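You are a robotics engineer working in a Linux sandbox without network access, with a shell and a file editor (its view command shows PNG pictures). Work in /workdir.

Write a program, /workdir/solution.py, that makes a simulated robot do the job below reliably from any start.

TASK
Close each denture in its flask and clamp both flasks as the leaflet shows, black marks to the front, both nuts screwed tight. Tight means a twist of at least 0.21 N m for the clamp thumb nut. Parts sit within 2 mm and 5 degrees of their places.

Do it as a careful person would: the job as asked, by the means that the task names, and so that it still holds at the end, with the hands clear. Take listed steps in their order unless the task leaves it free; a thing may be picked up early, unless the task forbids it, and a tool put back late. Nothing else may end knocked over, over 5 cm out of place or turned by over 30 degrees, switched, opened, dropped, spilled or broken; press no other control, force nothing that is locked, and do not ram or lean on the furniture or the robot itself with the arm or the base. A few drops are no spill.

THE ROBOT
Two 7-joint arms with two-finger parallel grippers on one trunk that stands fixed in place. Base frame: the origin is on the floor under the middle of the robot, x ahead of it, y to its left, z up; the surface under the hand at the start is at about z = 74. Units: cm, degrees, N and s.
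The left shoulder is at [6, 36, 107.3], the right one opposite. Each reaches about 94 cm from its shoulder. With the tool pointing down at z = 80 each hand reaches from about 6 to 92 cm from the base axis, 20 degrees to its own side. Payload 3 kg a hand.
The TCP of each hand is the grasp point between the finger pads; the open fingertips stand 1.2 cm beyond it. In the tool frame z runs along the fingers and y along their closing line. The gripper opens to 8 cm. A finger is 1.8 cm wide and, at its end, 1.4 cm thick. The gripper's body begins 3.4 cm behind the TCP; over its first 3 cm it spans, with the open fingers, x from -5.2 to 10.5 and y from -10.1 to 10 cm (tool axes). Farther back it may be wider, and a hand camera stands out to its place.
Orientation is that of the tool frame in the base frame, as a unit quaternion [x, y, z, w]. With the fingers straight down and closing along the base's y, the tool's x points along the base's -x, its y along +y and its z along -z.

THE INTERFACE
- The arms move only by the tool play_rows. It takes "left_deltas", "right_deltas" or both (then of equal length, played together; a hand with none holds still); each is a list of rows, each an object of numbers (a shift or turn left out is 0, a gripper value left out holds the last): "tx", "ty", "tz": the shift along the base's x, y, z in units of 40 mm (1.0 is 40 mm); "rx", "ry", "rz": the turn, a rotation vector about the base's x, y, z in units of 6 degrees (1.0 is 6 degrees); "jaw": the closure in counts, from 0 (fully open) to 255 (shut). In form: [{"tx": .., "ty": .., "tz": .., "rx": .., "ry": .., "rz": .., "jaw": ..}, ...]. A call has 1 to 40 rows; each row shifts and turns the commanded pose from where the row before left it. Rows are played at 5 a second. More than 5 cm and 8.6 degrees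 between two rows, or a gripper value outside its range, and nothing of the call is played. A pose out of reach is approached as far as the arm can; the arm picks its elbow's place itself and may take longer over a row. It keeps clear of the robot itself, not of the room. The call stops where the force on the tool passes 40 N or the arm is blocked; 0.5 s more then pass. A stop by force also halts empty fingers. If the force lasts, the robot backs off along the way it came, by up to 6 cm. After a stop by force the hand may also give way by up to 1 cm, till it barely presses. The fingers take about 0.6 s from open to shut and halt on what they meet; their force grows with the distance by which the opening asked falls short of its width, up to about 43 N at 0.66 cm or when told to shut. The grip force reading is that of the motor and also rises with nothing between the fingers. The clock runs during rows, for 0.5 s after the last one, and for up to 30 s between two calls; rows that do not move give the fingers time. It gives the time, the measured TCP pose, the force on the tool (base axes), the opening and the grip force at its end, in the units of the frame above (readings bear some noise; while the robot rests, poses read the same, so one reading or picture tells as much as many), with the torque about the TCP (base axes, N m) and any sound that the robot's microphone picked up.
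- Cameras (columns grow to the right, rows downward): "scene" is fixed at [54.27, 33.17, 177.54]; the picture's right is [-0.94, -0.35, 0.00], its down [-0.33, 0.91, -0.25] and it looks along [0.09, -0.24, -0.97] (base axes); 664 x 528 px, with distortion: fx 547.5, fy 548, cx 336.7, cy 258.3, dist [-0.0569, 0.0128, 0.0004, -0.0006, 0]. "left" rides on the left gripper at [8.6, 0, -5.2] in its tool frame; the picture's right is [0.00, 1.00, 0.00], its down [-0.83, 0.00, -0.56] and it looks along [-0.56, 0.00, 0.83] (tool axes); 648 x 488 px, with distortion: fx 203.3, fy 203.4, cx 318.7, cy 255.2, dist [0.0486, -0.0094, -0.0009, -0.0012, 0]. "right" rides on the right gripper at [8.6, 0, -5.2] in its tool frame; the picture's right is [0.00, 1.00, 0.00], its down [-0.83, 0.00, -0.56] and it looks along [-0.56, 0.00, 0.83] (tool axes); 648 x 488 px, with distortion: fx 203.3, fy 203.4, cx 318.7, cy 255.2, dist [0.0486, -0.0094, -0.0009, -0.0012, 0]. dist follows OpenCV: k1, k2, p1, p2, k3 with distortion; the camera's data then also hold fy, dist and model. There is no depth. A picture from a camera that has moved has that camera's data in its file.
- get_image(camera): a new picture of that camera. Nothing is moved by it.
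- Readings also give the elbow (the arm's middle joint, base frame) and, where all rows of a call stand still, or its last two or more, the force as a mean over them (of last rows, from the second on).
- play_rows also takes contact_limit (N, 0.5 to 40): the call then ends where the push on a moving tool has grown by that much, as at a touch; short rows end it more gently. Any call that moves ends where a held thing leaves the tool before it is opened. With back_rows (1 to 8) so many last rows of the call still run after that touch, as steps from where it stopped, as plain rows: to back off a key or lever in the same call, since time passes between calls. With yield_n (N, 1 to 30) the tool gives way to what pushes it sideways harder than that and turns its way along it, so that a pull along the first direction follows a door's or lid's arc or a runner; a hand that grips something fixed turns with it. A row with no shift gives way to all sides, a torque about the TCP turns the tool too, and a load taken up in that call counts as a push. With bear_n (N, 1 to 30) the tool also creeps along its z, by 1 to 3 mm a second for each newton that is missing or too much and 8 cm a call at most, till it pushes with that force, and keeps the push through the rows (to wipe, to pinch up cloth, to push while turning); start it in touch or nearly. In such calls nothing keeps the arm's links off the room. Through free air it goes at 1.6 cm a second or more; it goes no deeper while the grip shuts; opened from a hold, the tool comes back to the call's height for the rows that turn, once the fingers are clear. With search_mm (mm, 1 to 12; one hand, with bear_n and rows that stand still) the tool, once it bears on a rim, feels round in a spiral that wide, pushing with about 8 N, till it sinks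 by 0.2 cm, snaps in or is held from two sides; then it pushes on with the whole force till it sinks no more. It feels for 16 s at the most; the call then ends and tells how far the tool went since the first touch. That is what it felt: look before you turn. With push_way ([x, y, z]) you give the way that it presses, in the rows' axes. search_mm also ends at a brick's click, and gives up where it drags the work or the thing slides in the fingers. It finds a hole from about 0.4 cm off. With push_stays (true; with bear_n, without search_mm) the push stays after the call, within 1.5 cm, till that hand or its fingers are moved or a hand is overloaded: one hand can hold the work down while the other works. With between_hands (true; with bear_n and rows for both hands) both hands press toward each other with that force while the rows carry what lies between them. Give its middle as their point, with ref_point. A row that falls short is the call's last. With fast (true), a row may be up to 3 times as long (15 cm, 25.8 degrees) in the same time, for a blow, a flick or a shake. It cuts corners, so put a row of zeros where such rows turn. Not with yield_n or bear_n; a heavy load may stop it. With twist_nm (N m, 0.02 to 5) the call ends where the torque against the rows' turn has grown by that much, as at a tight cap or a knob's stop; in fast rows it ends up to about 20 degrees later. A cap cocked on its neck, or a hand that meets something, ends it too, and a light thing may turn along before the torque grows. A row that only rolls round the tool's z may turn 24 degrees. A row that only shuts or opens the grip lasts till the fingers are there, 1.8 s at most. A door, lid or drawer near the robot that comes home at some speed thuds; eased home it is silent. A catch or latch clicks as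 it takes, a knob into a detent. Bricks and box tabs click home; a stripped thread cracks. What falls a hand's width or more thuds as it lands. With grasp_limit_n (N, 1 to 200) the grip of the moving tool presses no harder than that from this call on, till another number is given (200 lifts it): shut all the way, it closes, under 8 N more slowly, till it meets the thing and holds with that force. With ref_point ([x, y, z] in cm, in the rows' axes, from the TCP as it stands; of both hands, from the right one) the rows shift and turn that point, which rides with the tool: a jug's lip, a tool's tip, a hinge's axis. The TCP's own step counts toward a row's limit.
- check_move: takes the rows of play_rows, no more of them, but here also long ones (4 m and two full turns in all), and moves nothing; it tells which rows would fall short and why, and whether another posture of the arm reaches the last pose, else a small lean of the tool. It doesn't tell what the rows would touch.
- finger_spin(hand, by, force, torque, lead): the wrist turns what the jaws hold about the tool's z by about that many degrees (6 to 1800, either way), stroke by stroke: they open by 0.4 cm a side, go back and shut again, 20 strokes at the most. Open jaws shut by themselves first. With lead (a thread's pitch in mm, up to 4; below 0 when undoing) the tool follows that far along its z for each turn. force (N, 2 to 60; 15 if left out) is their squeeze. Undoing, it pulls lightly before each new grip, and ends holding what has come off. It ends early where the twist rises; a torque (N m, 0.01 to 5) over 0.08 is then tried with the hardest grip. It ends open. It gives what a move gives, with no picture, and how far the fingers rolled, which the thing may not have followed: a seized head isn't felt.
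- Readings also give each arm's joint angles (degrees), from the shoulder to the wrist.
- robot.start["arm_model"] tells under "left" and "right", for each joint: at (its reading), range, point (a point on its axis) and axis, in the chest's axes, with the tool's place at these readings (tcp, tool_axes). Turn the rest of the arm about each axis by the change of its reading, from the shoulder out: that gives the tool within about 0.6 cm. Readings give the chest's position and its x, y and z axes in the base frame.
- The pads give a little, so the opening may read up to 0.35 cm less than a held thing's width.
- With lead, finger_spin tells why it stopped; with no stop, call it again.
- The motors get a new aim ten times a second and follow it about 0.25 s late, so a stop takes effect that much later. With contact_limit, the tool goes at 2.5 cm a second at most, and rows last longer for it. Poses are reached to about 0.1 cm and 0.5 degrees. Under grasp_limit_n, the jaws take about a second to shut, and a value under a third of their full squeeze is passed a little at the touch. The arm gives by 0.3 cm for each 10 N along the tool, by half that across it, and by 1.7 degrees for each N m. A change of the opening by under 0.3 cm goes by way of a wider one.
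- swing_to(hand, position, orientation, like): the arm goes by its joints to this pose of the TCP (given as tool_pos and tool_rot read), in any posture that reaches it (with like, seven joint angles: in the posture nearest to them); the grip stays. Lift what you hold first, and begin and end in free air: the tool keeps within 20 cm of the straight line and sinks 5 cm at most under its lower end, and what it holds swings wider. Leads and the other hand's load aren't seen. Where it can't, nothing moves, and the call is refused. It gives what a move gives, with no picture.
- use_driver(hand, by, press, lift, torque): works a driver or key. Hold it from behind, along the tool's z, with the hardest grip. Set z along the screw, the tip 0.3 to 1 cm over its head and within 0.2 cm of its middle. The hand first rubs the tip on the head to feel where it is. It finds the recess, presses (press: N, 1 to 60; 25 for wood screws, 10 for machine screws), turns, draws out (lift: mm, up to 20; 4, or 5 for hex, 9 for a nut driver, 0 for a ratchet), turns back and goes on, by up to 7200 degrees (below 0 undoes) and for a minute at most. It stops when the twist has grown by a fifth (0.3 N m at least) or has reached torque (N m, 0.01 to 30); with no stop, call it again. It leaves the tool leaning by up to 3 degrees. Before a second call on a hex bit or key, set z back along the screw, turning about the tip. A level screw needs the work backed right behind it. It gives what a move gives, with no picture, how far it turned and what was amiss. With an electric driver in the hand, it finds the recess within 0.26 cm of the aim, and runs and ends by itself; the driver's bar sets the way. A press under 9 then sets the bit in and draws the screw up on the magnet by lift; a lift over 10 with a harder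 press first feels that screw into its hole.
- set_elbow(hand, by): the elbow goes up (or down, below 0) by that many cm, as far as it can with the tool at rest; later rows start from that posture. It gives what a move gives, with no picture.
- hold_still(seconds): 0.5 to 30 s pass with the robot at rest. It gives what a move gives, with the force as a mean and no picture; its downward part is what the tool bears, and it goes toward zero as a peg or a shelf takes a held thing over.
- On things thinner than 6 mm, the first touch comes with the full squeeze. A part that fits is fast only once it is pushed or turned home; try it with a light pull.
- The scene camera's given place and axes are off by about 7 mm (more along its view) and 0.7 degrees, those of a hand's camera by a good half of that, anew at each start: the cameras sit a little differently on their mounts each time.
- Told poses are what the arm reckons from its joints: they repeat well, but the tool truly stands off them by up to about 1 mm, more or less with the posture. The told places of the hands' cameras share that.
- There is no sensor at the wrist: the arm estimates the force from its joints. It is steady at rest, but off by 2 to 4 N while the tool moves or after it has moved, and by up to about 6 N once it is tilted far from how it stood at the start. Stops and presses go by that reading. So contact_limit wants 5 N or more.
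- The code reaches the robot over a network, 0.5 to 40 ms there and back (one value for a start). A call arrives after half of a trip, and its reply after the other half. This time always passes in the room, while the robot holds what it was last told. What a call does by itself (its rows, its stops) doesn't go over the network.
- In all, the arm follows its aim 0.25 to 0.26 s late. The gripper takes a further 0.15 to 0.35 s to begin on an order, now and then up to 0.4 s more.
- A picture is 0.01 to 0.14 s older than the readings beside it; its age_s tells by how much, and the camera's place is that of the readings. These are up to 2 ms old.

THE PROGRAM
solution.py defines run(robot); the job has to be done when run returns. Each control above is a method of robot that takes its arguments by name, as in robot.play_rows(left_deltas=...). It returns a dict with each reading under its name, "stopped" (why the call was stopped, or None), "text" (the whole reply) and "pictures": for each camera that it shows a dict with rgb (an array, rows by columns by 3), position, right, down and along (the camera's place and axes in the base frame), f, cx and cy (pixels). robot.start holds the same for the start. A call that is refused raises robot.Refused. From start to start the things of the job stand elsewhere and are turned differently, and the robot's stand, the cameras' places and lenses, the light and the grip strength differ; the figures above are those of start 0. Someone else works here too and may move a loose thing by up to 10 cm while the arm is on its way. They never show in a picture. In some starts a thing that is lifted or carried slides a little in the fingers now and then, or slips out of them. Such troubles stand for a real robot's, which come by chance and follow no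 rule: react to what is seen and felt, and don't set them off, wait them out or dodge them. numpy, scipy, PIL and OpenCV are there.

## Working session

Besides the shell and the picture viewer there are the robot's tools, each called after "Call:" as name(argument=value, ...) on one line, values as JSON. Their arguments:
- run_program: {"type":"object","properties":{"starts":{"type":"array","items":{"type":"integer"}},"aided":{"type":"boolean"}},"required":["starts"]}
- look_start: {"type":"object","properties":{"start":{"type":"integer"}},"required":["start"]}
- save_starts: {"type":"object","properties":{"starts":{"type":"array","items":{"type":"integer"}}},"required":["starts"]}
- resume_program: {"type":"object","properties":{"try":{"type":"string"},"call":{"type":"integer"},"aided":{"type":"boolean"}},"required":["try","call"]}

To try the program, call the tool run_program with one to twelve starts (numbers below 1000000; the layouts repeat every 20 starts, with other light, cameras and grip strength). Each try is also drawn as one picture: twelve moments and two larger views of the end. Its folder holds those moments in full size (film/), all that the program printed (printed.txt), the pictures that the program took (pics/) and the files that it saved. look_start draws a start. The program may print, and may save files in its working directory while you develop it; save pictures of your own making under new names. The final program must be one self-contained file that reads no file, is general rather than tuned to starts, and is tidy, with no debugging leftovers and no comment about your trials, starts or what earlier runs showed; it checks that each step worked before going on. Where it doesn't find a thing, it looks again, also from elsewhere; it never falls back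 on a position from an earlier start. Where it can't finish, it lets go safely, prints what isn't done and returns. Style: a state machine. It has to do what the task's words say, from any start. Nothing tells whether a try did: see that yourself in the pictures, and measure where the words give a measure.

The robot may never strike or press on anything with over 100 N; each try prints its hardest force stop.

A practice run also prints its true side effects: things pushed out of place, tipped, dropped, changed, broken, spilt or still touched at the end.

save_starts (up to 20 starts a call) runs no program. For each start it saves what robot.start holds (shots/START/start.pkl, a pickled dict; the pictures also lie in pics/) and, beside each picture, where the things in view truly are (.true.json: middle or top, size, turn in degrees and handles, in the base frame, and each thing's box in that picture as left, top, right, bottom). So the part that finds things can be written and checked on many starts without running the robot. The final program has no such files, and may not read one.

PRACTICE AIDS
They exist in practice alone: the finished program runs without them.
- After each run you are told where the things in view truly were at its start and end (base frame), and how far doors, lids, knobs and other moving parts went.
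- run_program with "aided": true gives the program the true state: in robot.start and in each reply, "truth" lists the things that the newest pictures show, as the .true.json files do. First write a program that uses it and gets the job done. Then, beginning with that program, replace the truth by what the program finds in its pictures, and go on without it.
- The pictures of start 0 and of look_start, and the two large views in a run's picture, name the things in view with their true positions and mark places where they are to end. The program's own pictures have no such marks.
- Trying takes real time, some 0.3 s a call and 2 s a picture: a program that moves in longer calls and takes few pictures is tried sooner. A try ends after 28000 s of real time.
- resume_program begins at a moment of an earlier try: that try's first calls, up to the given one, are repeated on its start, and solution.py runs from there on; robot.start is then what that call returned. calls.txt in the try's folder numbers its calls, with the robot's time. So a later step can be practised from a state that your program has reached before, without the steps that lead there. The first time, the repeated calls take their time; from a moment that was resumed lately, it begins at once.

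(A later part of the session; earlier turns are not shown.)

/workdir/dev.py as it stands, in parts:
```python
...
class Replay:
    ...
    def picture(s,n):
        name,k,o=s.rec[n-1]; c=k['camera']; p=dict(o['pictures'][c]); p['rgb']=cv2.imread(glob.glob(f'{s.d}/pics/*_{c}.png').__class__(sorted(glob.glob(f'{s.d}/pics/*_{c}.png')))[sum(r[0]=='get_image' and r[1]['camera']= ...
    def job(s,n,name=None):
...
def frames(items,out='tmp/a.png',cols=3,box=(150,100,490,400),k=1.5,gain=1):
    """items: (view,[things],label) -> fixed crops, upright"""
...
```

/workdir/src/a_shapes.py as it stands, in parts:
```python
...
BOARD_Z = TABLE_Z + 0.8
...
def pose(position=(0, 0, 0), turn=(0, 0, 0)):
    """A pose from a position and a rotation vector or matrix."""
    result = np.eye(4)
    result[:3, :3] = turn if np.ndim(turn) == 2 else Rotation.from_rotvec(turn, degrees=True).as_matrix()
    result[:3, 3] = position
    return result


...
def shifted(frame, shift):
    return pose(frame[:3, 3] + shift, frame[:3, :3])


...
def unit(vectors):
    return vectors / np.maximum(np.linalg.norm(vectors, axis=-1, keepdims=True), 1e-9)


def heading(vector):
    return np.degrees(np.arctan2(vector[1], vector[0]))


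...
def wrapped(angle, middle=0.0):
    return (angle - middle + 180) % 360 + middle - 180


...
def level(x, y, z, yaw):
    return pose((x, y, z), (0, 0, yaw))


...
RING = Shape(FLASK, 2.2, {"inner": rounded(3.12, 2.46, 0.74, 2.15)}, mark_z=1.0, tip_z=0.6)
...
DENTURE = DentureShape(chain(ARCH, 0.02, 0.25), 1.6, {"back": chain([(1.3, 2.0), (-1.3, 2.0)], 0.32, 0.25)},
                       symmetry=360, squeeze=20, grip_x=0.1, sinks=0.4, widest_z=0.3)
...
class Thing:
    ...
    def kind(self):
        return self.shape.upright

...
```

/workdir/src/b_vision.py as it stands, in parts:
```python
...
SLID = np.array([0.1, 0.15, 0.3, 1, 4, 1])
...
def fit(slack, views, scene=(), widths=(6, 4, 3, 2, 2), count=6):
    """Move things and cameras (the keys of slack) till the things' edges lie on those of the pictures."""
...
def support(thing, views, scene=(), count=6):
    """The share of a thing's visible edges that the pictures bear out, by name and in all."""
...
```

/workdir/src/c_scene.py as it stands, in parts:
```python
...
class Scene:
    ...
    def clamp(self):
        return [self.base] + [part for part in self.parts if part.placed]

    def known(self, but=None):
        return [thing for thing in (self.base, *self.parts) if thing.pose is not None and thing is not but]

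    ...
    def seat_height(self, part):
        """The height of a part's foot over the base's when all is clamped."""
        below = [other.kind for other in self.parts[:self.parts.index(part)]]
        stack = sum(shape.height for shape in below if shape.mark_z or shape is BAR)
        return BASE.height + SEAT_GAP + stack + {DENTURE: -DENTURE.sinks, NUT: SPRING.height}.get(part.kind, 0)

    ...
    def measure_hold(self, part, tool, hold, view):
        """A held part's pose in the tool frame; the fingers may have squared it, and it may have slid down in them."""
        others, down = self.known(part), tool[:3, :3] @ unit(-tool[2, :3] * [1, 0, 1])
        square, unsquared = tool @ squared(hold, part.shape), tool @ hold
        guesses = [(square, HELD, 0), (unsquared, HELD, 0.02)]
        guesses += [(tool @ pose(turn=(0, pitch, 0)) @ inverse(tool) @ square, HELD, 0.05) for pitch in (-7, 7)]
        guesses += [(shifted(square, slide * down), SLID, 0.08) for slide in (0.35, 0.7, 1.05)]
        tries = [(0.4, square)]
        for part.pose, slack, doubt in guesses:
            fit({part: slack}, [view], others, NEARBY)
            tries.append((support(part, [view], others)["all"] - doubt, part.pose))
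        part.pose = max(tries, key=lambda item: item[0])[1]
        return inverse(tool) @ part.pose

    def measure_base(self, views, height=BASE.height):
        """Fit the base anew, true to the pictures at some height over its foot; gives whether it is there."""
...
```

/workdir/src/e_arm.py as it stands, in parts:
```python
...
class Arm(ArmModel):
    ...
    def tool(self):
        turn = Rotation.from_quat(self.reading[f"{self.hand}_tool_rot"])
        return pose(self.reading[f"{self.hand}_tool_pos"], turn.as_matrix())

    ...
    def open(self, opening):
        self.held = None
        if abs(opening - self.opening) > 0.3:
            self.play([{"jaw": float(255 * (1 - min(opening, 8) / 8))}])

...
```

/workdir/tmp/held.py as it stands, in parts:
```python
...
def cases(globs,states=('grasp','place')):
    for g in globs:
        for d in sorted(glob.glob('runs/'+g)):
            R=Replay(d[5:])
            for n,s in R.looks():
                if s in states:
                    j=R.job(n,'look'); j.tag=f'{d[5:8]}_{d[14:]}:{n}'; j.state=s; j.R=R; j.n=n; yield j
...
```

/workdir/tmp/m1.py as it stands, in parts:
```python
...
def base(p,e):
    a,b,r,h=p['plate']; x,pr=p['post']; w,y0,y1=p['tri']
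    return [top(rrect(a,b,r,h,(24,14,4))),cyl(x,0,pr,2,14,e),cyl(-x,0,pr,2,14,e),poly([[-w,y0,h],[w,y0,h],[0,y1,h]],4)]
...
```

```bash
cd /workdir && cat > tmp/rel.py <<'E'
from tmp.held import *
from collections import defaultdict
D=defaultdict(list)
for j in cases(sys.argv[1:],('place',)):
    p=j.plan.part; sc=j.scene; arm=j.arm; below=[q for q in sc.clamp() if q.kind.mark_z]
    if not below or not p.shape.symmetry: continue
    b=below[-1]; j.measure_hold(arm,j.view); sc.measure_base([j.view],p.pose[2,3]-BOARD_Z)
    tp,tb=tr(p,j.view),tr(b,j.view)
    if not tp or not tb: continue
    ax=unit(arm.tool[:3,0]*[1,1,0]); F=np.array([ax,[1,0,0]])
    def err(t,T): return np.r_[F@(mid(t)-T['centre']),wrapped(2*(heading(t.pose[:3,0])-T['yaw']))/2]
    ep=err(p,tp); chk=err(b,tb); b.pose=sc.base.pose@level(0,0,sc.seat_height(b),0); nom=err(b,tb)
    fit({b:np.array([.3,.3,.05,.2,.2,1])},[j.view],sc.known(b),(4,3,2,2)); own=err(b,tb)
    D[p.name.split()[-1]].append(np.r_[ep-nom,ep-chk,ep-own,support(b,[j.view],sc.known(b))['all']])
    if p.shape is DENTURE: print(j.tag,D['denture'][-1])
for k,v in D.items(): print(k.ljust(8),len(v),np.mean(v,0),'rms',np.sqrt(np.mean(np.square(v),0))[:9])
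E
./py tmp/rel.py '028_start2' '030_*' '031*'
```

```text
028_2:184 [-0.01  0.03 -0.96  0.05  0.04 -0.71  0.03  0.02 -0.93  0.9 ]
028_2:331 [ 0.21 -0.06  1.02  0.17 -0.04  0.59  0.11  0.    0.86  0.89]
030_0:134 [ 0.21  0.02 -0.6   0.26  0.03 -0.29  0.22  0.05 -0.54  0.89]
030_0:298 [ 0.11 -0.12 -0.32  0.02  0.04 -0.13  0.01  0.07 -0.12  0.75]
030_1:153 [-0.    0.02  0.27  0.06  0.04  0.29  0.05  0.05  0.07  0.92]
030_1:261 [0.24 0.04 0.28 0.2  0.07 0.33 0.15 0.13 0.11 0.89]
030_13:160 [ 0.02 -0.05 -0.14  0.07 -0.04 -0.11  0.05 -0.01 -0.06  0.91]
030_14:257 [0.06 0.03 0.04 0.14 0.03 0.22 0.12 0.03 0.   0.9 ]
030_14:406 [ 0.08 -0.11  0.84  0.06 -0.01  0.83  0.08  0.04  0.98  0.83]
030_3:273 [ 0.08  0.02 -0.18  0.01  0.01 -0.63  0.05  0.07 -0.45  0.93]
030_3:413 [ 0.08 -0.09 -0.37  0.13  0.01 -0.49  0.08  0.03 -0.28  0.89]
030_7:238 [-0.03  0.02  0.76  0.03  0.03  0.71  0.01  0.06  0.7   0.92]
030_7:390 [ 0.18 -0.04 -0.3   0.09  0.   -0.33  0.11  0.05 -0.51  0.84]
031_13:330 [-0.35 -0.12  0.03 -0.21 -0.03 -0.03 -0.39 -0.    0.14  0.07]
denture  14 [ 0.06 -0.03  0.03  0.08  0.01  0.02  0.05  0.04 -0.    0.82] rms [0.16 0.07 0.54 0.13 0.03 0.47 0.14 0.05 0.53]
ring     17 [ 0.01 -0.07  0.22  0.01 -0.03  0.21  0.05 -0.04  0.17  0.84] rms [0.17 0.1  0.55 0.18 0.07 0.59 0.16 0.07 0.49]
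cover    15 [-0.03 -0.07 -0.11 -0.01 -0.02 -0.01 -0.02 -0.06 -0.13  0.79] rms [0.12 0.09 0.54 0.09 0.07 0.44 0.13 0.07 0.52]
bottom   11 [-0.06 -0.05  0.17 -0.05  0.01  0.32 -0.03 -0.04  0.19  0.74] rms [0.1  0.09 0.59 0.08 0.07 0.53 0.04 0.05 0.54]
bar      10 [ 0.01 -0.01  0.63  0.01 -0.06  0.73  0.05 -0.07  0.38  0.78] rms [0.09 0.11 0.95 0.11 0.12 0.97 0.1  0.11 0.6 ]
```

```bash
cd /workdir && cat > tmp/a.py <<'E'
from tmp.held import *
items=[]
for j in cases(['028_start2','030_*','031*'],('place',)):
    p=j.plan.part; sc=j.scene; arm=j.arm; below=[q for q in sc.clamp() if q.kind.mark_z]
    if not below or p.shape not in (RING,DENTURE): continue
    b=below[-1]; j.measure_hold(arm,j.view); sc.measure_base([j.view],p.pose[2,3]-BOARD_Z)
    ax=unit(arm.tool[:3,0]*[1,1,0]); e=[(mid(t)-tr(t,j.view)['centre']) for t in (p,sc.base,b)]
    if abs((e[0]-e[1])@ax)>.15:
        print(j.tag,p.name,arm.hand,*e,rd(support(p,[j.view],sc.known(p))),rd(support(sc.base,[j.view],sc.known(sc.base))))
        if j.tag[:3]=='031' and len(items)<2: items.append((j.view,[p,sc.base,b],j.tag))
frames(items,box=(140,100,520,420),k=2,cols=2)
E
./py tmp/a.py
```

```text
030_0:134 pink denture left [-0.01  0.11  0.09] [-0.03 -0.1   0.05] [-0.04 -0.14 -0.04] {'all': 0.65, 'gum': 0.46, 'rim': 0.86} {'all': 0.59, 'arrow': 0.87, 'foot': 0.19, 'posts': 0.83, 'rim': 0.32}
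030_13:196 brass flask ring left [0.14 0.58 0.41] [ 0.01 -0.    0.05] [ 0.09 -0.06 -0.08] {'all': 0.46, 'foot': 0.15, 'inner': 0.54, 'rim': 0.51} {'all': 0.82, 'foot': 0.88, 'posts': 0.97, 'rim': 0.69}
031_13:330 red denture right [-0.01  0.26 -0.28] [0.01 0.11 0.05] [ 0.02  0.05 -0.08] {'all': 0.05, 'gum': 0.0, 'rim': 0.1} {'all': 0.07, 'arrow': 0.19, 'posts': 0.06, 'rim': 0.02}
031_13:385 silver flask ring left [-0.04 -0.13 -0.01] [-0.    0.11  0.05] [ 0.01  0.05 -0.08] {'all': 0.84, 'foot': 0.55, 'inner': 0.89, 'rim': 0.88} {'all': 0.28, 'arrow': 0.42, 'foot': 0.85, 'posts': 0.18, 'rim': 0.07}
031_13:388 silver flask ring left [ 0.02 -0.18  0.01] [-0.04 -0.02  0.05] [-0.03 -0.08 -0.08] {'all': 0.13, 'foot': 0.09, 'inner': 0.1, 'rim': 0.16} {'all': 0.07, 'arrow': 0.11, 'foot': 0.04, 'posts': 0.07, 'rim': 0.05}Traceback (most recent call last):
  File "/workdir/tmp/a.py", line 11, in <module>
    frames(items,box=(140,100,520,420),k=2,cols=2)
    ~~~~~~^^^^^^^^^^^^^^^^^^^^^^^^^^^^^^^^^^^^^^^^
  File "/workdir/dev.py", line 61, in frames
    x0,y0,x1,y1=box; A=np.array([[-k,0,k*x1],[0,-k,k*y1]]); im=cv2.warpAffine(np.clip(v.picture['rgb'][:,:,::-1]*float(gain),0,255).astype(np.uint8),A,(int(k*(x1-x0)),int(k*(y1-y0))),flags=cv2.INTER_CUBIC)
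                                                               ~~~~~~~~~~~~~~^^^^^^^^^^^^^^^^^^^^^^^^^^^^^^^^^^^^^^^^^^^^^^^^^^^^^^^^^^^^^^^^^^^^^^^^^^^^^^^^^^^^^^^^^^^^^^^^^^^^^^^^^^^^^^^^^^^^^^^^^^^^^^^^
cv2.error: OpenCV(4.12.0) /io/opencv/modules/imgproc/src/imgwarp.cpp:2729: error: (-215:Assertion failed) (M0.type() == CV_32F || M0.type() == CV_64F) && M0.rows == 2 && M0.cols == 3 in function 'warpAffine'
```

View /workdir/tmp/a.png

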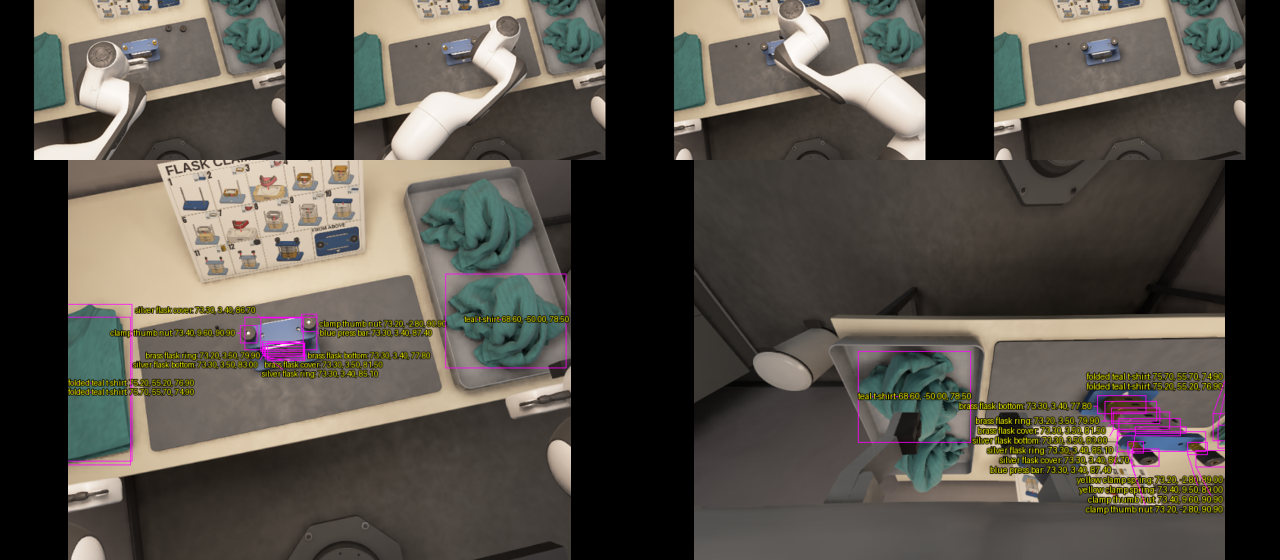

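```bash
cd /workdir && cat > tmp/b.py <<'E'
from tmp.ed import ed
s=open('dev.py').read()
i=s.index("p['rgb']=cv2.imread("); j=s.index("[:,:,::-1].copy(); p['truth']")
s=s[:i]+"p['rgb']=cv2.imread(sorted(glob.glob(f'{s.d}/pics/*_{c}.png'))[-1-sum(r[0]=='get_image' and r[1]['camera']==c for r in s.rec[n:])])"+s[j:]
s=s.replace("A=np.array([[-k,0,k*x1],[0,-k,k*y1]])","A=np.array([[-k,0,k*x1],[0,-k,k*y1]],float)")
open('dev.py','w').write(s)
ed('c','''        guesses += [(shifted(square, slide * down), SLID, 0.08) for slide in (0.35, 0.7, 1.05)]
''','''        guesses += [(shifted(square, slide * down + x * tool[:3, 0]), SLID, 0.08 + abs(x) / 5)
                    for slide in (0, 0.35, 0.7, 1.05) for x in (-0.5, 0, 0.5)]
''')
E
./py tmp/b.py; ./py tmp/a.py; ./py tmp/rel.py '028_start2' '030_*' '031*' | tail -6
```

```text
030_0:134 pink denture left [-0.1  -0.32 -0.27] [-0.04 -0.1   0.05] [-0.04 -0.14 -0.04] {'all': 0.87, 'gum': 0.77, 'rim': 0.98} {'all': 0.59, 'arrow': 0.86, 'foot': 0.23, 'posts': 0.82, 'rim': 0.31}
030_13:160 pink denture left [ 0.02 -0.44 -0.41] [ 0.04 -0.04  0.05] [ 0.13 -0.1  -0.08] {'all': 0.92, 'gum': 0.86, 'rim': 0.98} {'all': 0.7, 'arrow': 0.92, 'foot': 0.55, 'posts': 0.88, 'rim': 0.63}
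031_13:330 [-0.32 -0.14 -0.2  -0.18 -0.05 -0.25 -0.21  0.02 -0.47  0.81]
denture  14 [ 0.01 -0.04 -0.01  0.02  0.   -0.01  0.    0.03 -0.06  0.88] rms [0.18 0.08 0.56 0.15 0.05 0.49 0.15 0.06 0.56]
ring     17 [-0.01 -0.08  0.15 -0.01 -0.04  0.15  0.02 -0.03  0.09  0.94] rms [0.09 0.1  0.47 0.09 0.07 0.51 0.05 0.06 0.39]
cover    15 [-0.05 -0.07 -0.07 -0.03 -0.02  0.03 -0.03 -0.05 -0.07  0.84] rms [0.09 0.09 0.45 0.06 0.07 0.35 0.05 0.08 0.41]
bottom   11 [-0.06 -0.06  0.19 -0.04  0.01  0.34 -0.02 -0.03  0.21  0.81] rms [0.08 0.09 0.56 0.07 0.07 0.51 0.04 0.04 0.51]
bar      10 [ 0.03 -0.01  0.63  0.03 -0.05  0.73  0.07 -0.08  0.35  0.87] rms [0.07 0.12 0.95 0.09 0.12 0.97 0.09 0.11 0.61]Traceback (most recent call last):
  File "/workdir/tmp/a.py", line 11, in <module>
    frames(items,box=(140,100,520,420),k=2,cols=2)
    ~~~~~~^^^^^^^^^^^^^^^^^^^^^^^^^^^^^^^^^^^^^^^^
  File "/workdir/dev.py", line 68, in frames
    cv2.imwrite(out,np.vstack([np.hstack(ims[i:i+cols]) for i in range(0,len(ims),cols)]))
                    ~~~~~~~~~^^^^^^^^^^^^^^^^^^^^^^^^^^^^^^^^^^^^^^^^^^^^^^^^^^^^^^^^^^^^
    return _nx.concatenate(arrs, 0, dtype=dtype, casting=casting)
           ~~~~~~~~~~~~~~~^^^^^^^^^^^^^^^^^^^^^^^^^^^^^^^^^^^^^^^
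ValueError: need at least one array to concatenate
```

View /workdir/tmp/a.png

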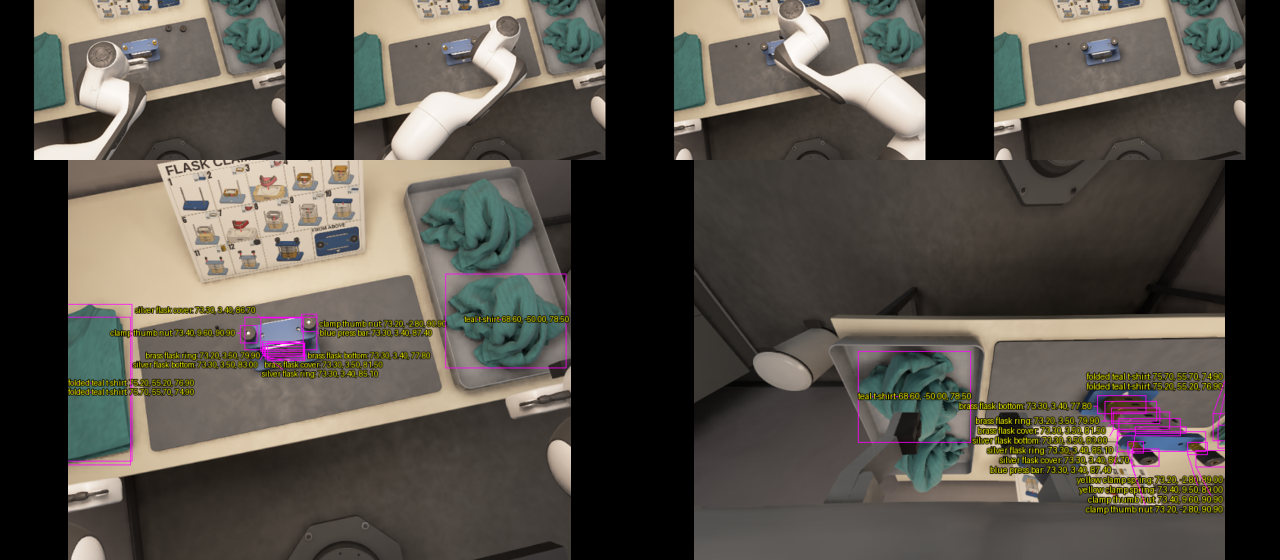

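```bash
cd /workdir && wc -l src/*.py && cat src/a_shapes.py src/b_vision.py
```

```text
  288 src/a_shapes.py
  236 src/b_vision.py
  313 src/c_scene.py
  423 src/d_plan.py
  134 src/e_arm.py
  358 src/f_job.py
   86 src/z_debug.py
 1838 total
"""Close two dentures in their flasks and clamp the flasks, as the leaflet shows.

Lengths are in cm, angles in degrees and poses are 4 x 4 matrices in the base frame.  A part's own
frame lies in the middle of its foot, with x along it, z up and its front (the black mark) toward -y.
"""
import itertools
from collections import Counter
from dataclasses import dataclass, field

import cv2
import numpy as np
from scipy.spatial.transform import Rotation

UP = np.array([0.0, 0.0, 1.0])
SIDE = {"left": 1, "right": -1}
TABLE_Z = 74.0
BOARD_Z = TABLE_Z + 0.8
POST_X, POST_R, POST_TOP = 6.2, 0.39, 16.5
PIN_X, PIN_R, PIN_HEIGHT = 3.8, 0.33, 0.6
THREAD_PITCH, THREAD_START = 0.125, 0.47
NUT_TORQUE = 0.3    # N m, safely over the 0.21 that counts as tight


# ---------------------------------------------------------------------------------------- geometry

def pose(position=(0, 0, 0), turn=(0, 0, 0)):
    """A pose from a position and a rotation vector or matrix."""
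    result = np.eye(4)
    result[:3, :3] = turn if np.ndim(turn) == 2 else Rotation.from_rotvec(turn, degrees=True).as_matrix()
    result[:3, 3] = position
    return result


def inverse(frame):
    return pose(-frame[:3, 3] @ frame[:3, :3], frame[:3, :3].T)


def carry(frame, points):
    """Points of a frame, given in its parent."""
    return np.asarray(points) @ frame[:3, :3].T + frame[:3, 3]


def within(frame, points):
    """Points of the parent, given in a frame."""
    return (np.asarray(points) - frame[:3, 3]) @ frame[:3, :3]


def shifted(frame, shift):
    return pose(frame[:3, 3] + shift, frame[:3, :3])


def raised(frame, z):
    return shifted(frame, (z - frame[2, 3]) * UP)


def offset(origin, frame):
    """Shift and rotation vector that lead from one pose to another, in the first one's axes."""
    turn = Rotation.from_matrix(origin[:3, :3].T @ frame[:3, :3]).as_rotvec(degrees=True)
    return np.r_[within(origin, frame[:3, 3]), turn]


def unit(vectors):
    return vectors / np.maximum(np.linalg.norm(vectors, axis=-1, keepdims=True), 1e-9)


def heading(vector):
    return np.degrees(np.arctan2(vector[1], vector[0]))


def direction(angle):
    return np.array([np.cos(np.radians(angle)), np.sin(np.radians(angle)), 0.0])


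def wrapped(angle, middle=0.0):
    return (angle - middle + 180) % 360 + middle - 180


def tilt(frame):
    return np.degrees(np.arccos(np.clip(frame[2, 2], -1, 1)))


def level(x, y, z, yaw):
    return pose((x, y, z), (0, 0, yaw))


def aligned(frame, other):
    """A pose, given a half turn about its z if that brings its x nearer to another's."""
    return frame @ level(0, 0, 0, 180 * (frame[:3, 0] @ other[:3, 0] < 0))


def corners(low, high):
    return np.array(list(itertools.product(*zip(low, high))), float)


# ------------------------------------------------------------------------------------------ shapes

def chain(vertices, z, step=0.45):
    """Edge points along a line of vertices, as rows of position and tangent."""
    rows = []
    for a, b in zip(np.array(vertices[:-1], float), np.array(vertices[1:], float)):
        count = max(1, round(np.linalg.norm(b - a) / step))
        rows += [[*(a + (b - a) * (i + 0.5) / count), z, *unit(b - a), 0] for i in range(count)]
    return np.array(rows)


def rounded(half_x, half_y, radius, z, x=0.0, step=0.45):
    """Edge points of a rectangle with round corners, anticlockwise."""
    count = max(5, round(radius * 5))
    centres = np.array([(1, 1), (-1, 1), (-1, -1), (1, -1), (1, 1)]) * [half_x - radius, half_y - radius] + [x, 0]
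    rows = []
    for quarter, (here, onward) in enumerate(zip(centres, centres[1:])):
        for angle in 90 * (quarter + (np.arange(count) + 0.5) / count):
            rows.append([*(here + radius * direction(angle)[:2]), z, *direction(angle + 90)])
        if np.any(here != onward):
            out = radius * direction(90 * quarter + 90)[:2]
            rows += list(chain([here + out, onward + out], z, step))
    return np.array(rows)


def circle(radius, z, x=0.0):
    return rounded(radius, radius, radius, z, x)


def inset(loop, depth, z):
    """A loop moved inward and set at another height."""
    points = (loop[:, :3] - depth * np.cross(loop[:, 3:], UP)) * [1, 1, 0] + z * UP
    return np.hstack([points, loop[:, 3:]])


def facing(loop, eye):
    """How squarely the wall under each point of a loop faces the eye (below 0: away)."""
    return np.sum(np.cross(loop[:, 3:], UP) * unit(eye - loop[:, :3]), axis=1)


def flanks(loop, eye, low, high):
    """The two upright lines along which a round wall turns out of sight."""
    face = facing(loop, eye)
    rows = []
    for i in np.flatnonzero(face * np.roll(face, 1) < 0):
        x, y = loop[i, :2] + (loop[i - 1, :2] - loop[i, :2]) * face[i] / (face[i] - face[i - 1])
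        rows += [[x, y, z, 0, 0, 1] for z in np.arange(low + 0.4, high - 0.3, 0.4)]
    return np.reshape(rows, (-1, 6))


@dataclass(eq=False, repr=False)
class Shape:
    """An upright prism with lines on its top, and how it is handled."""
    outline: np.ndarray
    height: float
    lines: dict = field(default_factory=dict)
    symmetry: int = 180       # turn after which it looks alike; 0 if round
    mark_z: float = 0.0       # height of the black mark, if it has one
    tip_z: float = 0.5        # height of the fingertips over its foot in a grasp
    squeeze: float = 200.0    # N
    bevel: float = 0.07
    grip_x: float = 0.4       # the grasp's shift toward the camera: lets a post pass midway between it and the hand
    sinks: float = PIN_HEIGHT   # how much higher it stands if it has missed its seat
    widest_z: float = None    # height at which its outline shows, if not at the top
    channels = np.eye(3)

    def __post_init__(self):
        self.upright = self
        self.half = np.abs(self.outline[:, :2]).max(axis=0)
        self.rim = inset(self.outline, 0, self.height - self.bevel)
        self.boxes = [(np.r_[-self.half, 0], np.r_[self.half, self.height])]
        loops = [inset(self.outline, 0, z) for z in (0.1, self.height)]
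        loops += [inset(self.outline, depth, self.height)[::3] for depth in np.arange(1.2, self.half[1], 1.2)]
        self.balls = np.vstack(loops)[:, :4] * [1, 1, 1, 0]
        if self.mark_z:
            pins = [(x, 0, self.height + PIN_HEIGHT - PIN_R, PIN_R) for x in (-PIN_X, PIN_X)]
            self.balls = np.vstack([self.balls, pins])

    def edges(self, eye):
        """The edges that show from a point of its own frame, by name."""
        near, far = (self.rim, self.outline) if eye[2] > 0 else (self.outline, self.rim)
        face = facing(far, eye)
        wall = face * self.height / np.linalg.norm(eye)
        distinct = wall > 0.01
        end_shows = not -1 < eye[2] < self.height + 1
        found = {"rim": near[distinct | (wall < 0.002) & end_shows], "foot": far[distinct]}
        if not self.symmetry:
            found["rim"] = near[wall < 0.002 if end_shows else distinct]
            found["flanks"] = flanks(self.outline, eye, 0, self.height)
        if end_shows:
            found.update({name: line if eye[2] > 0 else inset(line, 0, 0) for name, line in self.lines.items()})
        return found


class BaseShape(Shape):
    """The clamp's plate with its two posts."""

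    def __post_init__(self):
        super().__post_init__()
        self.posts = [circle(POST_R, self.height, x) for x in (-POST_X, POST_X)]
        self.boxes += [(np.array([x - POST_R, -POST_R, 0]), np.array([x + POST_R, POST_R, POST_TOP]))
                       for x in (-POST_X, POST_X)]
        heights = np.arange(POST_TOP - 0.3, self.height, -0.5)
        self.balls = np.vstack([self.balls, [(x, 0, z, POST_R) for x in (-POST_X, POST_X) for z in heights]])

    def edges(self, eye):
        posts = np.vstack([flanks(post, eye, self.height, POST_TOP) for post in self.posts])
        tips = inset(np.vstack(self.posts), 0, POST_TOP - 0.15)
        return {**super().edges(eye), "posts": posts[::2], "tips": tips}


class DentureShape(Shape):
    """A denture, known by the borders of its red gum."""
    channels = np.array([[2.0], [-2.0], [0.0]])

    def edges(self, eye):
        face = facing(self.outline, eye)
        toothed = self.outline[:, 1] < 0.8
        gum = [inset(self.outline, 0.33, 0.98)[toothed & (face > 0.2)],
               inset(self.outline, 0.83, 1.05)[toothed & (face < -0.3) & (self.outline[:, 1] > -1.3)]]
        return {"rim": self.outline[face > 0], "gum": np.vstack(gum), **self.lines}


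class ToppledShape(Shape):
    """A shape that lies on its side or upside down."""

    def __init__(self, upright, righting, handle, *args, **options):
        super().__init__(*args, squeeze=upright.squeeze, **options)
        self.upright = upright
        self.righting = righting    # the upright shape's frame in this one
        self.handle = handle        # where a second hand can grasp it from its proper top

    def edges(self, eye):
        if self.lines:
            return super().edges(eye)
        return {name: np.c_[carry(self.righting, line[:, :3]), line[:, 3:] @ self.righting[:3, :3].T]
                for name, line in self.upright.edges(within(self.righting, eye)).items()}


def upside_down(shape, **lines):
    holes = np.vstack([circle(PIN_R, shape.height, x) for x in (-PIN_X, PIN_X)])[::3]
    return ToppledShape(shape, pose(shape.height * UP, (0, 180, 0)), (2.4, 0, shape.height - shape.tip_z - 1.2),
                        shape.outline, shape.height, {"holes": holes, **lines}, tip_z=0.6)


def mirrored(half):
    return [(-x, y) for x, y in half[:0:-1]] + half


FLASK = rounded(4.5, 2.9, 1.33, 0)
CAVITY = mirrored([(0, -2.1), (1.73, -1.08), (2.755, 1.674), (1.6, 2.11), (0, 2.11)])
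ARCH = mirrored([(0, -1.97), (0.56, -1.89), (1.13, -1.61), (1.64, -0.99), (2.06, 0.02), (2.6, 1.62)])
ARROW = [(0, -4.56), (0.87, -3.29), (-0.87, -3.29), (0, -4.56)]

BOARD = Shape(rounded(34.5, 15, 1.2, 0, step=1.5), 0.8)
PEG = Shape(circle(0.4, 0), 1.2, symmetry=0)
PEG_PLACES = ((-15, 11, BOARD.height), (-21, 11, BOARD.height))
BASE = BaseShape(rounded(7.95, 4.75, 1.2, 0), 1.6, {"arrow": chain(ARROW, 1.6)})
BOTTOM = Shape(FLASK, 2.0, {"inner": rounded(3.27, 2.53, 0.89, 2.0), "cavity": chain(CAVITY, 2.0)}, mark_z=1.2)
RING = Shape(FLASK, 2.2, {"inner": rounded(3.12, 2.46, 0.74, 2.15)}, mark_z=1.0, tip_z=0.6)
COVER = Shape(FLASK, 1.0, mark_z=0.45, tip_z=0.15)
DENTURE = DentureShape(chain(ARCH, 0.02, 0.25), 1.6, {"back": chain([(1.3, 2.0), (-1.3, 2.0)], 0.32, 0.25)},
                       symmetry=360, squeeze=20, grip_x=0.1, sinks=0.4, widest_z=0.3)
BAR = Shape(rounded(7.6, 2.4, 1.26, 0), 1.0,
            {"holes": np.vstack([circle(r, 0.97, side * x) for x, r in ((POST_X, 0.43), (PIN_X, 0.38))
                                 for side in (-1, 1)])}, tip_z=0.15)
SPRING = Shape(circle(0.84, 0.1), 2.2, {"bore": circle(0.52, 2.1)}, symmetry=0, tip_z=0.7, squeeze=20, bevel=0.13)
NUT = Shape(circle(1.58, 0.1), 1.6, {"insert": circle(0.65, 1.6)}, symmetry=0, tip_z=0.2, squeeze=20, bevel=0.15,
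            sinks=THREAD_START)
TOPPLED = {BOTTOM: upside_down(BOTTOM), RING: upside_down(RING, **RING.lines), COVER: upside_down(COVER),
           SPRING: ToppledShape(SPRING, pose((-1.1, 0, 0.86), (0, 90, 0)), (1.3, 0, 0.86),
                                rounded(1.1, 0.84, 0.1, 0, step=0.15), 1.72, tip_z=0.15, grip_x=1.15, widest_z=0.86)}


@dataclass(eq=False)
class Thing:
    name: str
    shape: Shape
    colour: str = ""
    pose: np.ndarray = None
    placed: bool = False
    front: float = 0.0        # evidence that the mark is on its -y side

    @property
    def kind(self):
        return self.shape.upright

    @property
    def toppled(self):
        return self.shape is not self.kind

    @property
    def middle(self):
        return carry(self.pose, UP * self.shape.height / 2)


# ------------------------------------------------------------------------------------------ vision

FLAT = np.array([1.5, 1.5, 0.02, 0.2, 0.2, 15])       # how far a fit may stray, in the thing's axes
STANDING = np.array([1.5, 1.5, 0.15, 0.3, 0.3, 15])
LEANING = np.array([1.5, 1.5, 0.08, 1.5, 1.5, 15])
LOOSE = np.array([1.5, 1.5, 0.5, 12, 12, 15])
HELD = np.array([0.4, 0.15, 0.1, 1, 4, 1])
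SLID = np.array([0.1, 0.15, 0.3, 1, 4, 1])
THREADED = np.array([0.03, 0.03, 0.3, 0.1, 0.1, 1])
MOUNT = np.array([0.5, 0.5, 0.5, 0.5, 0.5, 0.5])
SHAPE_ERROR = 0.1
CELL = 0.2
WORK_LOW, WORK_HIGH = (46, -48), (100, 50)


@dataclass(eq=False)
class Camera:
    """A hand camera: how it sits off its told place, and the colour that it gives the grey board."""
    pose: np.ndarray = field(default_factory=pose)
    grey: np.ndarray = None


class View:
    """One picture of a hand camera."""

    def __init__(self, picture, camera, tool, opening):
        self.picture, self.camera = picture, camera
        self.told = pose(picture["position"], np.array([picture[key] for key in ("right", "down", "along")]).T)
        self.image = cv2.GaussianBlur(picture["rgb"].astype(np.float32), (0, 0), 0.7)
        self.free = np.zeros(self.image.shape[:2], np.uint8)
        self.free[4:int(self.project(carry(tool, (2.4, 0, -2.9)))[1]), 4:-4] = 1
        for side in (-1, 1):
            for low, high in (((-1.2, -0.1, -1.4), (1.2, 1.9, 1.5)), ((-1.4, 0.3, -3.2), (1.4, 3.6, -0.8))):
                box = (corners(low, high) + [0, opening / 2, 0]) * [1, side, 1]
                cv2.fillConvexPoly(self.free, cv2.convexHull(self.project(carry(tool, box)).astype(np.int32)), 0)
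        if camera.grey is None:
            pixels = self.project(grid((58, -22), (84, 22), BOARD_Z, 1.0))
            camera.grey = np.median(self.sample(pixels)[self.shows(pixels)], axis=0)
        self.image /= camera.grey

    @property
    def pose(self):
        return self.told @ self.camera.pose

    def pixels(self, points):
        """Pixels of points in the camera's frame; far outside the picture for those it can't see."""
        k1, k2, p1, p2, k3 = self.picture["dist"]
        depth = np.maximum(points[..., 2], 1e-3)
        x, y = np.clip(points[..., 0] / depth, -2, 2), np.clip(points[..., 1] / depth, -1.6, 1.6)
        r = x * x + y * y
        gain = 1 + r * (k1 + r * (k2 + r * k3))
        u = x * gain + 2 * p1 * x * y + p2 * (r + 2 * x * x)
        v = y * gain + 2 * p2 * x * y + p1 * (r + 2 * y * y)
        return np.stack([u * self.picture["f"] + self.picture["cx"], v * self.picture["fy"] + self.picture["cy"]], -1)

    def project(self, points):
        return self.pixels(within(self.pose, points))

    def sample(self, pixels, image=None, mode=cv2.INTER_CUBIC):
        image = self.image if image is None else image
        table = pixels.astype(np.float32).reshape(len(pixels), -1, 2)
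        return cv2.remap(image, table, None, mode).reshape(pixels.shape[:-1] + image.shape[2:])

    def shows(self, pixels):
        return self.sample(pixels, self.free, cv2.INTER_NEAREST) > 0

    def sees(self, points, others):
        """Which points are in the picture and hidden neither by the hand nor by other things."""
        seen = self.shows(self.project(points))
        for thing in others:
            start = within(thing.pose, points)
            way = unit(within(thing.pose, self.pose[:3, 3]) - start) + 1e-9
            for low, high in thing.shape.boxes:
                a, b = (low - [0.1, 0.1, 0] - start) / way, (high + [0.1, 0.1, 0] - start) / way
                seen &= np.maximum(a, b).min(axis=1) < np.maximum(np.minimum(a, b).max(axis=1), 0.25)
        return seen


def grid(low, high, z, step):
    x, y = np.meshgrid(np.arange(low[0], high[0], step), np.arange(low[1], high[1], step))
    return np.stack([x, y, np.full_like(x, z)], axis=-1)


class Match:
    """The edges of a thing, each paired with the nearest clear edge of a picture."""

    def __init__(self, thing, view, scene, width):
        self.thing, self.view = thing, view
        named = thing.shape.edges(within(thing.pose, view.pose[:3, 3]))
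        rows = np.vstack(list(named.values()))
        names = np.repeat(list(named), [len(line) for line in named.values()])
        seen = view.sees(carry(thing.pose, rows[:, :3]), [other for other in scene if other is not thing])
        self.points, self.names = rows[seen, :3], names[seen]
        self.usable = len(self.points) >= 8
        if not self.usable:
            return
        pixels = view.project(carry(thing.pose, self.points))
        along = unit(view.project(carry(thing.pose, self.points + 0.01 * rows[seen, 3:])) - pixels)
        self.normals = along[:, ::-1] * [1, -1]
        steps = np.arange(-width - 1.5, width + 1.51, 0.5)
        line = pixels[:, None] + self.normals[:, None] * steps[:, None]
        colours = sum(view.sample(line + along[:, None] * k) for k in (-1, 0, 1)) / 3
        slope = np.linalg.norm((colours[:, 4:] - colours[:, :-4]) @ thing.shape.channels, axis=2)
        slope /= np.sqrt(colours.mean(axis=(1, 2)).clip(0.2))[:, None]
        peak = (slope[:, 1:-1] >= slope[:, :-2]) & (slope[:, 1:-1] > slope[:, 2:])
        merit = peak * np.minimum(slope[:, 1:-1], np.sqrt(0.3 * slope[:, 1:-1])) * np.exp(-(steps[3:-3] / width) ** 2)
        best, row = merit.argmax(axis=1), np.arange(len(merit))
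        a, b, c = slope[row, best], slope[row, best + 1], slope[row, best + 2]
        self.misses = steps[best + 3] + np.clip(0.25 * (a - c) / np.minimum(a - 2 * b + c, -1e-6), -0.25, 0.25)
        self.targets = pixels + self.normals * self.misses[:, None]
        self.weights = np.clip((b - 0.06) / 0.14, 0, 1) * peak[row, best]
        blur = 1 + (SHAPE_ERROR * view.picture["f"] / np.linalg.norm(view.pose[:3, 3] - thing.middle)) ** 2
        self.trust = self.weights * np.where(self.names == "foot", 0.3, 1) / blur    # shadows blur a foot

    def linearised(self):
        """Misses in pixels, and how they change with the thing's pose and with the camera's."""
        frame = inverse(self.view.pose) @ self.thing.pose
        points = carry(frame, self.points)
        misses = np.sum((self.view.pixels(points) - self.targets) * self.normals, axis=1)
        depth = points[:, 2:]
        slope = np.c_[self.normals, -np.sum(self.normals * points[:, :2] / depth, axis=1)]
        slope *= self.view.picture["f"] / depth
        own = slope @ frame[:3, :3]
        return (misses, np.c_[own, np.radians(np.cross(self.points, own))],
                -np.c_[slope, np.radians(np.cross(points, slope))])


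def matches(thing, views, scene, width):
    return [match for match in (Match(thing, view, scene, width) for view in views) if match.usable]


def best_views(thing, views, count=6):
    """The views that show a thing largest."""
    def rank(view):
        share = view.shows(view.project(carry(thing.pose, thing.shape.rim[:, :3]))).mean()
        return share < 0.3, np.linalg.norm(view.pose[:3, 3] - thing.middle)
    return sorted(views, key=rank)[:count]


def fit(slack, views, scene=(), widths=(6, 4, 3, 2, 2), count=6):
    """Move things and cameras (the keys of slack) till the things' edges lie on those of the pictures."""
    slots = {item: slice(6 * i, 6 * i + 6) for i, item in enumerate(slack)}
    starts = {item: pose() if isinstance(item, Camera) else item.pose for item in slack}
    chosen = {item: best_views(item, views, count) for item in slack if isinstance(item, Thing)}
    stiffness = np.concatenate(list(slack.values())) ** -2.0
    for width in widths:
        pairs = [match for thing in chosen for match in matches(thing, chosen[thing], scene, width)]
        for scale in (width / 2, max(width / 5, 0.5)):
            normal = np.diag(stiffness)
            pull = stiffness * np.concatenate([offset(starts[item], item.pose) for item in slack])
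            for match in pairs:
                misses, by_thing, by_camera = match.linearised()
                rows = np.zeros((len(misses), len(pull)))
                rows[:, slots[match.thing]] = by_thing
                if match.view.camera in slots:
                    rows[:, slots[match.view.camera]] = by_camera
                weighted = rows.T * match.trust / (1 + (misses / scale) ** 2)
                normal += weighted @ rows
                pull += weighted @ misses
            step = -np.linalg.solve(normal, pull)
            for item, slot in slots.items():
                item.pose = item.pose @ pose(step[slot][:3], step[slot][3:])


def support(thing, views, scene=(), count=6):
    """The share of a thing's visible edges that the pictures bear out, by name and in all."""
    pairs = matches(thing, best_views(thing, views, count), scene, 2.5)
    if not pairs:
        return {"all": 0.0}
    names = np.concatenate([match.names for match in pairs])
    good = np.concatenate([match.weights * np.exp(-(match.misses / 1.1) ** 4) for match in pairs])
    return {"all": good.mean(), **{name: good[names == name].mean() for name in set(names)}}


def likeness(colours, name):
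    """How well colours (1 is the board's grey) go with a name, from 0 to 1."""
    red, green, blue = np.moveaxis(colours / (colours.mean(axis=-1, keepdims=True) + 0.1), -1, 0)
    value = {"blue": (blue - red) / 0.4 * (blue > 1.1 * green),
             "yellow": (np.minimum(red, green) - blue) / 0.4,
             "red": (red - green - np.maximum(green - blue, 0)) / 0.4,
             "dark": (0.95 - colours.max(axis=-1)) / 0.3}
    return np.clip(value.get(name, np.ones_like(red)), 0, 1)


class Overhead:
    """Views laid together as if seen from straight above, sharp for what lies at a chosen height."""

    def __init__(self, views, low=WORK_LOW, high=WORK_HIGH):
        self.views, self.low, self.high, self.layers = views, np.array(low), np.array(high), {}

    def layer(self, z):
        """Edge directions (as complex numbers of twice their angle) and colours at a height."""
        z = round(z * 2.5) / 2.5
        if z not in self.layers:
            points = grid(self.low, self.high, z, CELL).astype(np.float32)
            edges, colours, total = 0, 0, 1e-9
            for view in self.views:
                pixels = view.project(points)
                weight = view.shows(pixels) * (20 / np.linalg.norm(points - view.pose[:3, 3], axis=2)) ** 4
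                colour = view.sample(pixels, mode=cv2.INTER_LINEAR)
                slope = cv2.Sobel(colour, -1, 1, 0) + 1j * cv2.Sobel(colour, -1, 0, 1)
                square = np.sum(slope ** 2, axis=2)
                edges = edges + weight * square / (np.abs(square) + 0.8)
                colours, total = colours + weight[..., None] * colour, total + weight
            self.layers[z] = edges / total, colours / total[..., None]
        return self.layers[z]

    def candidates(self, shape, colour, foot_z, count=12):
        """The level poses at which a shape's outline and colour show best, with their scores."""
        edges, colours = self.layer(foot_z + (shape.widest_z or shape.height))
        paint = likeness(colours, colour).astype(np.float32)
        loop = np.vstack([shape.outline, *shape.lines.values()]) if shape is DENTURE else shape.outline
        reach = int(np.linalg.norm(shape.half) / CELL) + 3
        yaws = np.arange(0, max(shape.symmetry, 1), min(10, 35 / shape.half[0]))
        best, best_yaw = np.zeros(paint.shape), np.zeros(paint.shape)
        for yaw in yaws:
            turn = level(0, 0, 0, yaw)
            cells = np.rint(carry(turn, loop[:, :3])[:, :2] / CELL).astype(np.int32) + reach
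            kernel = np.zeros((2 * reach + 1,) * 2, complex)
            np.add.at(kernel, (cells[:, 1], cells[:, 0]), -(carry(turn, loop[:, 3:]) @ [1, 1j, 0]) ** 2 / len(loop))
            score = sum(cv2.filter2D(part(edges).astype(np.float32), -1, cv2.GaussianBlur(part(kernel).copy(), (0, 0), 0.8))
                        for part in (np.real, np.imag))
            if colour:
                inside = cv2.fillConvexPoly(np.zeros(kernel.shape, np.float32), cv2.convexHull(cells), 1)
                score *= cv2.filter2D(paint, -1, inside / inside.sum())
            best_yaw[score > best] = yaw
            best = np.maximum(best, score)
        found = []
        while len(found) < count and best.max() > 0.05:
            row, column = np.unravel_index(best.argmax(), best.shape)
            x, y = self.low + CELL * np.array([column, row])
            found.append((best[row, column], level(x, y, foot_z, best_yaw[row, column])))
            cv2.circle(best, (int(column), int(row)), int(1.5 * shape.half[1] / CELL), 0, -1)
        return found
```

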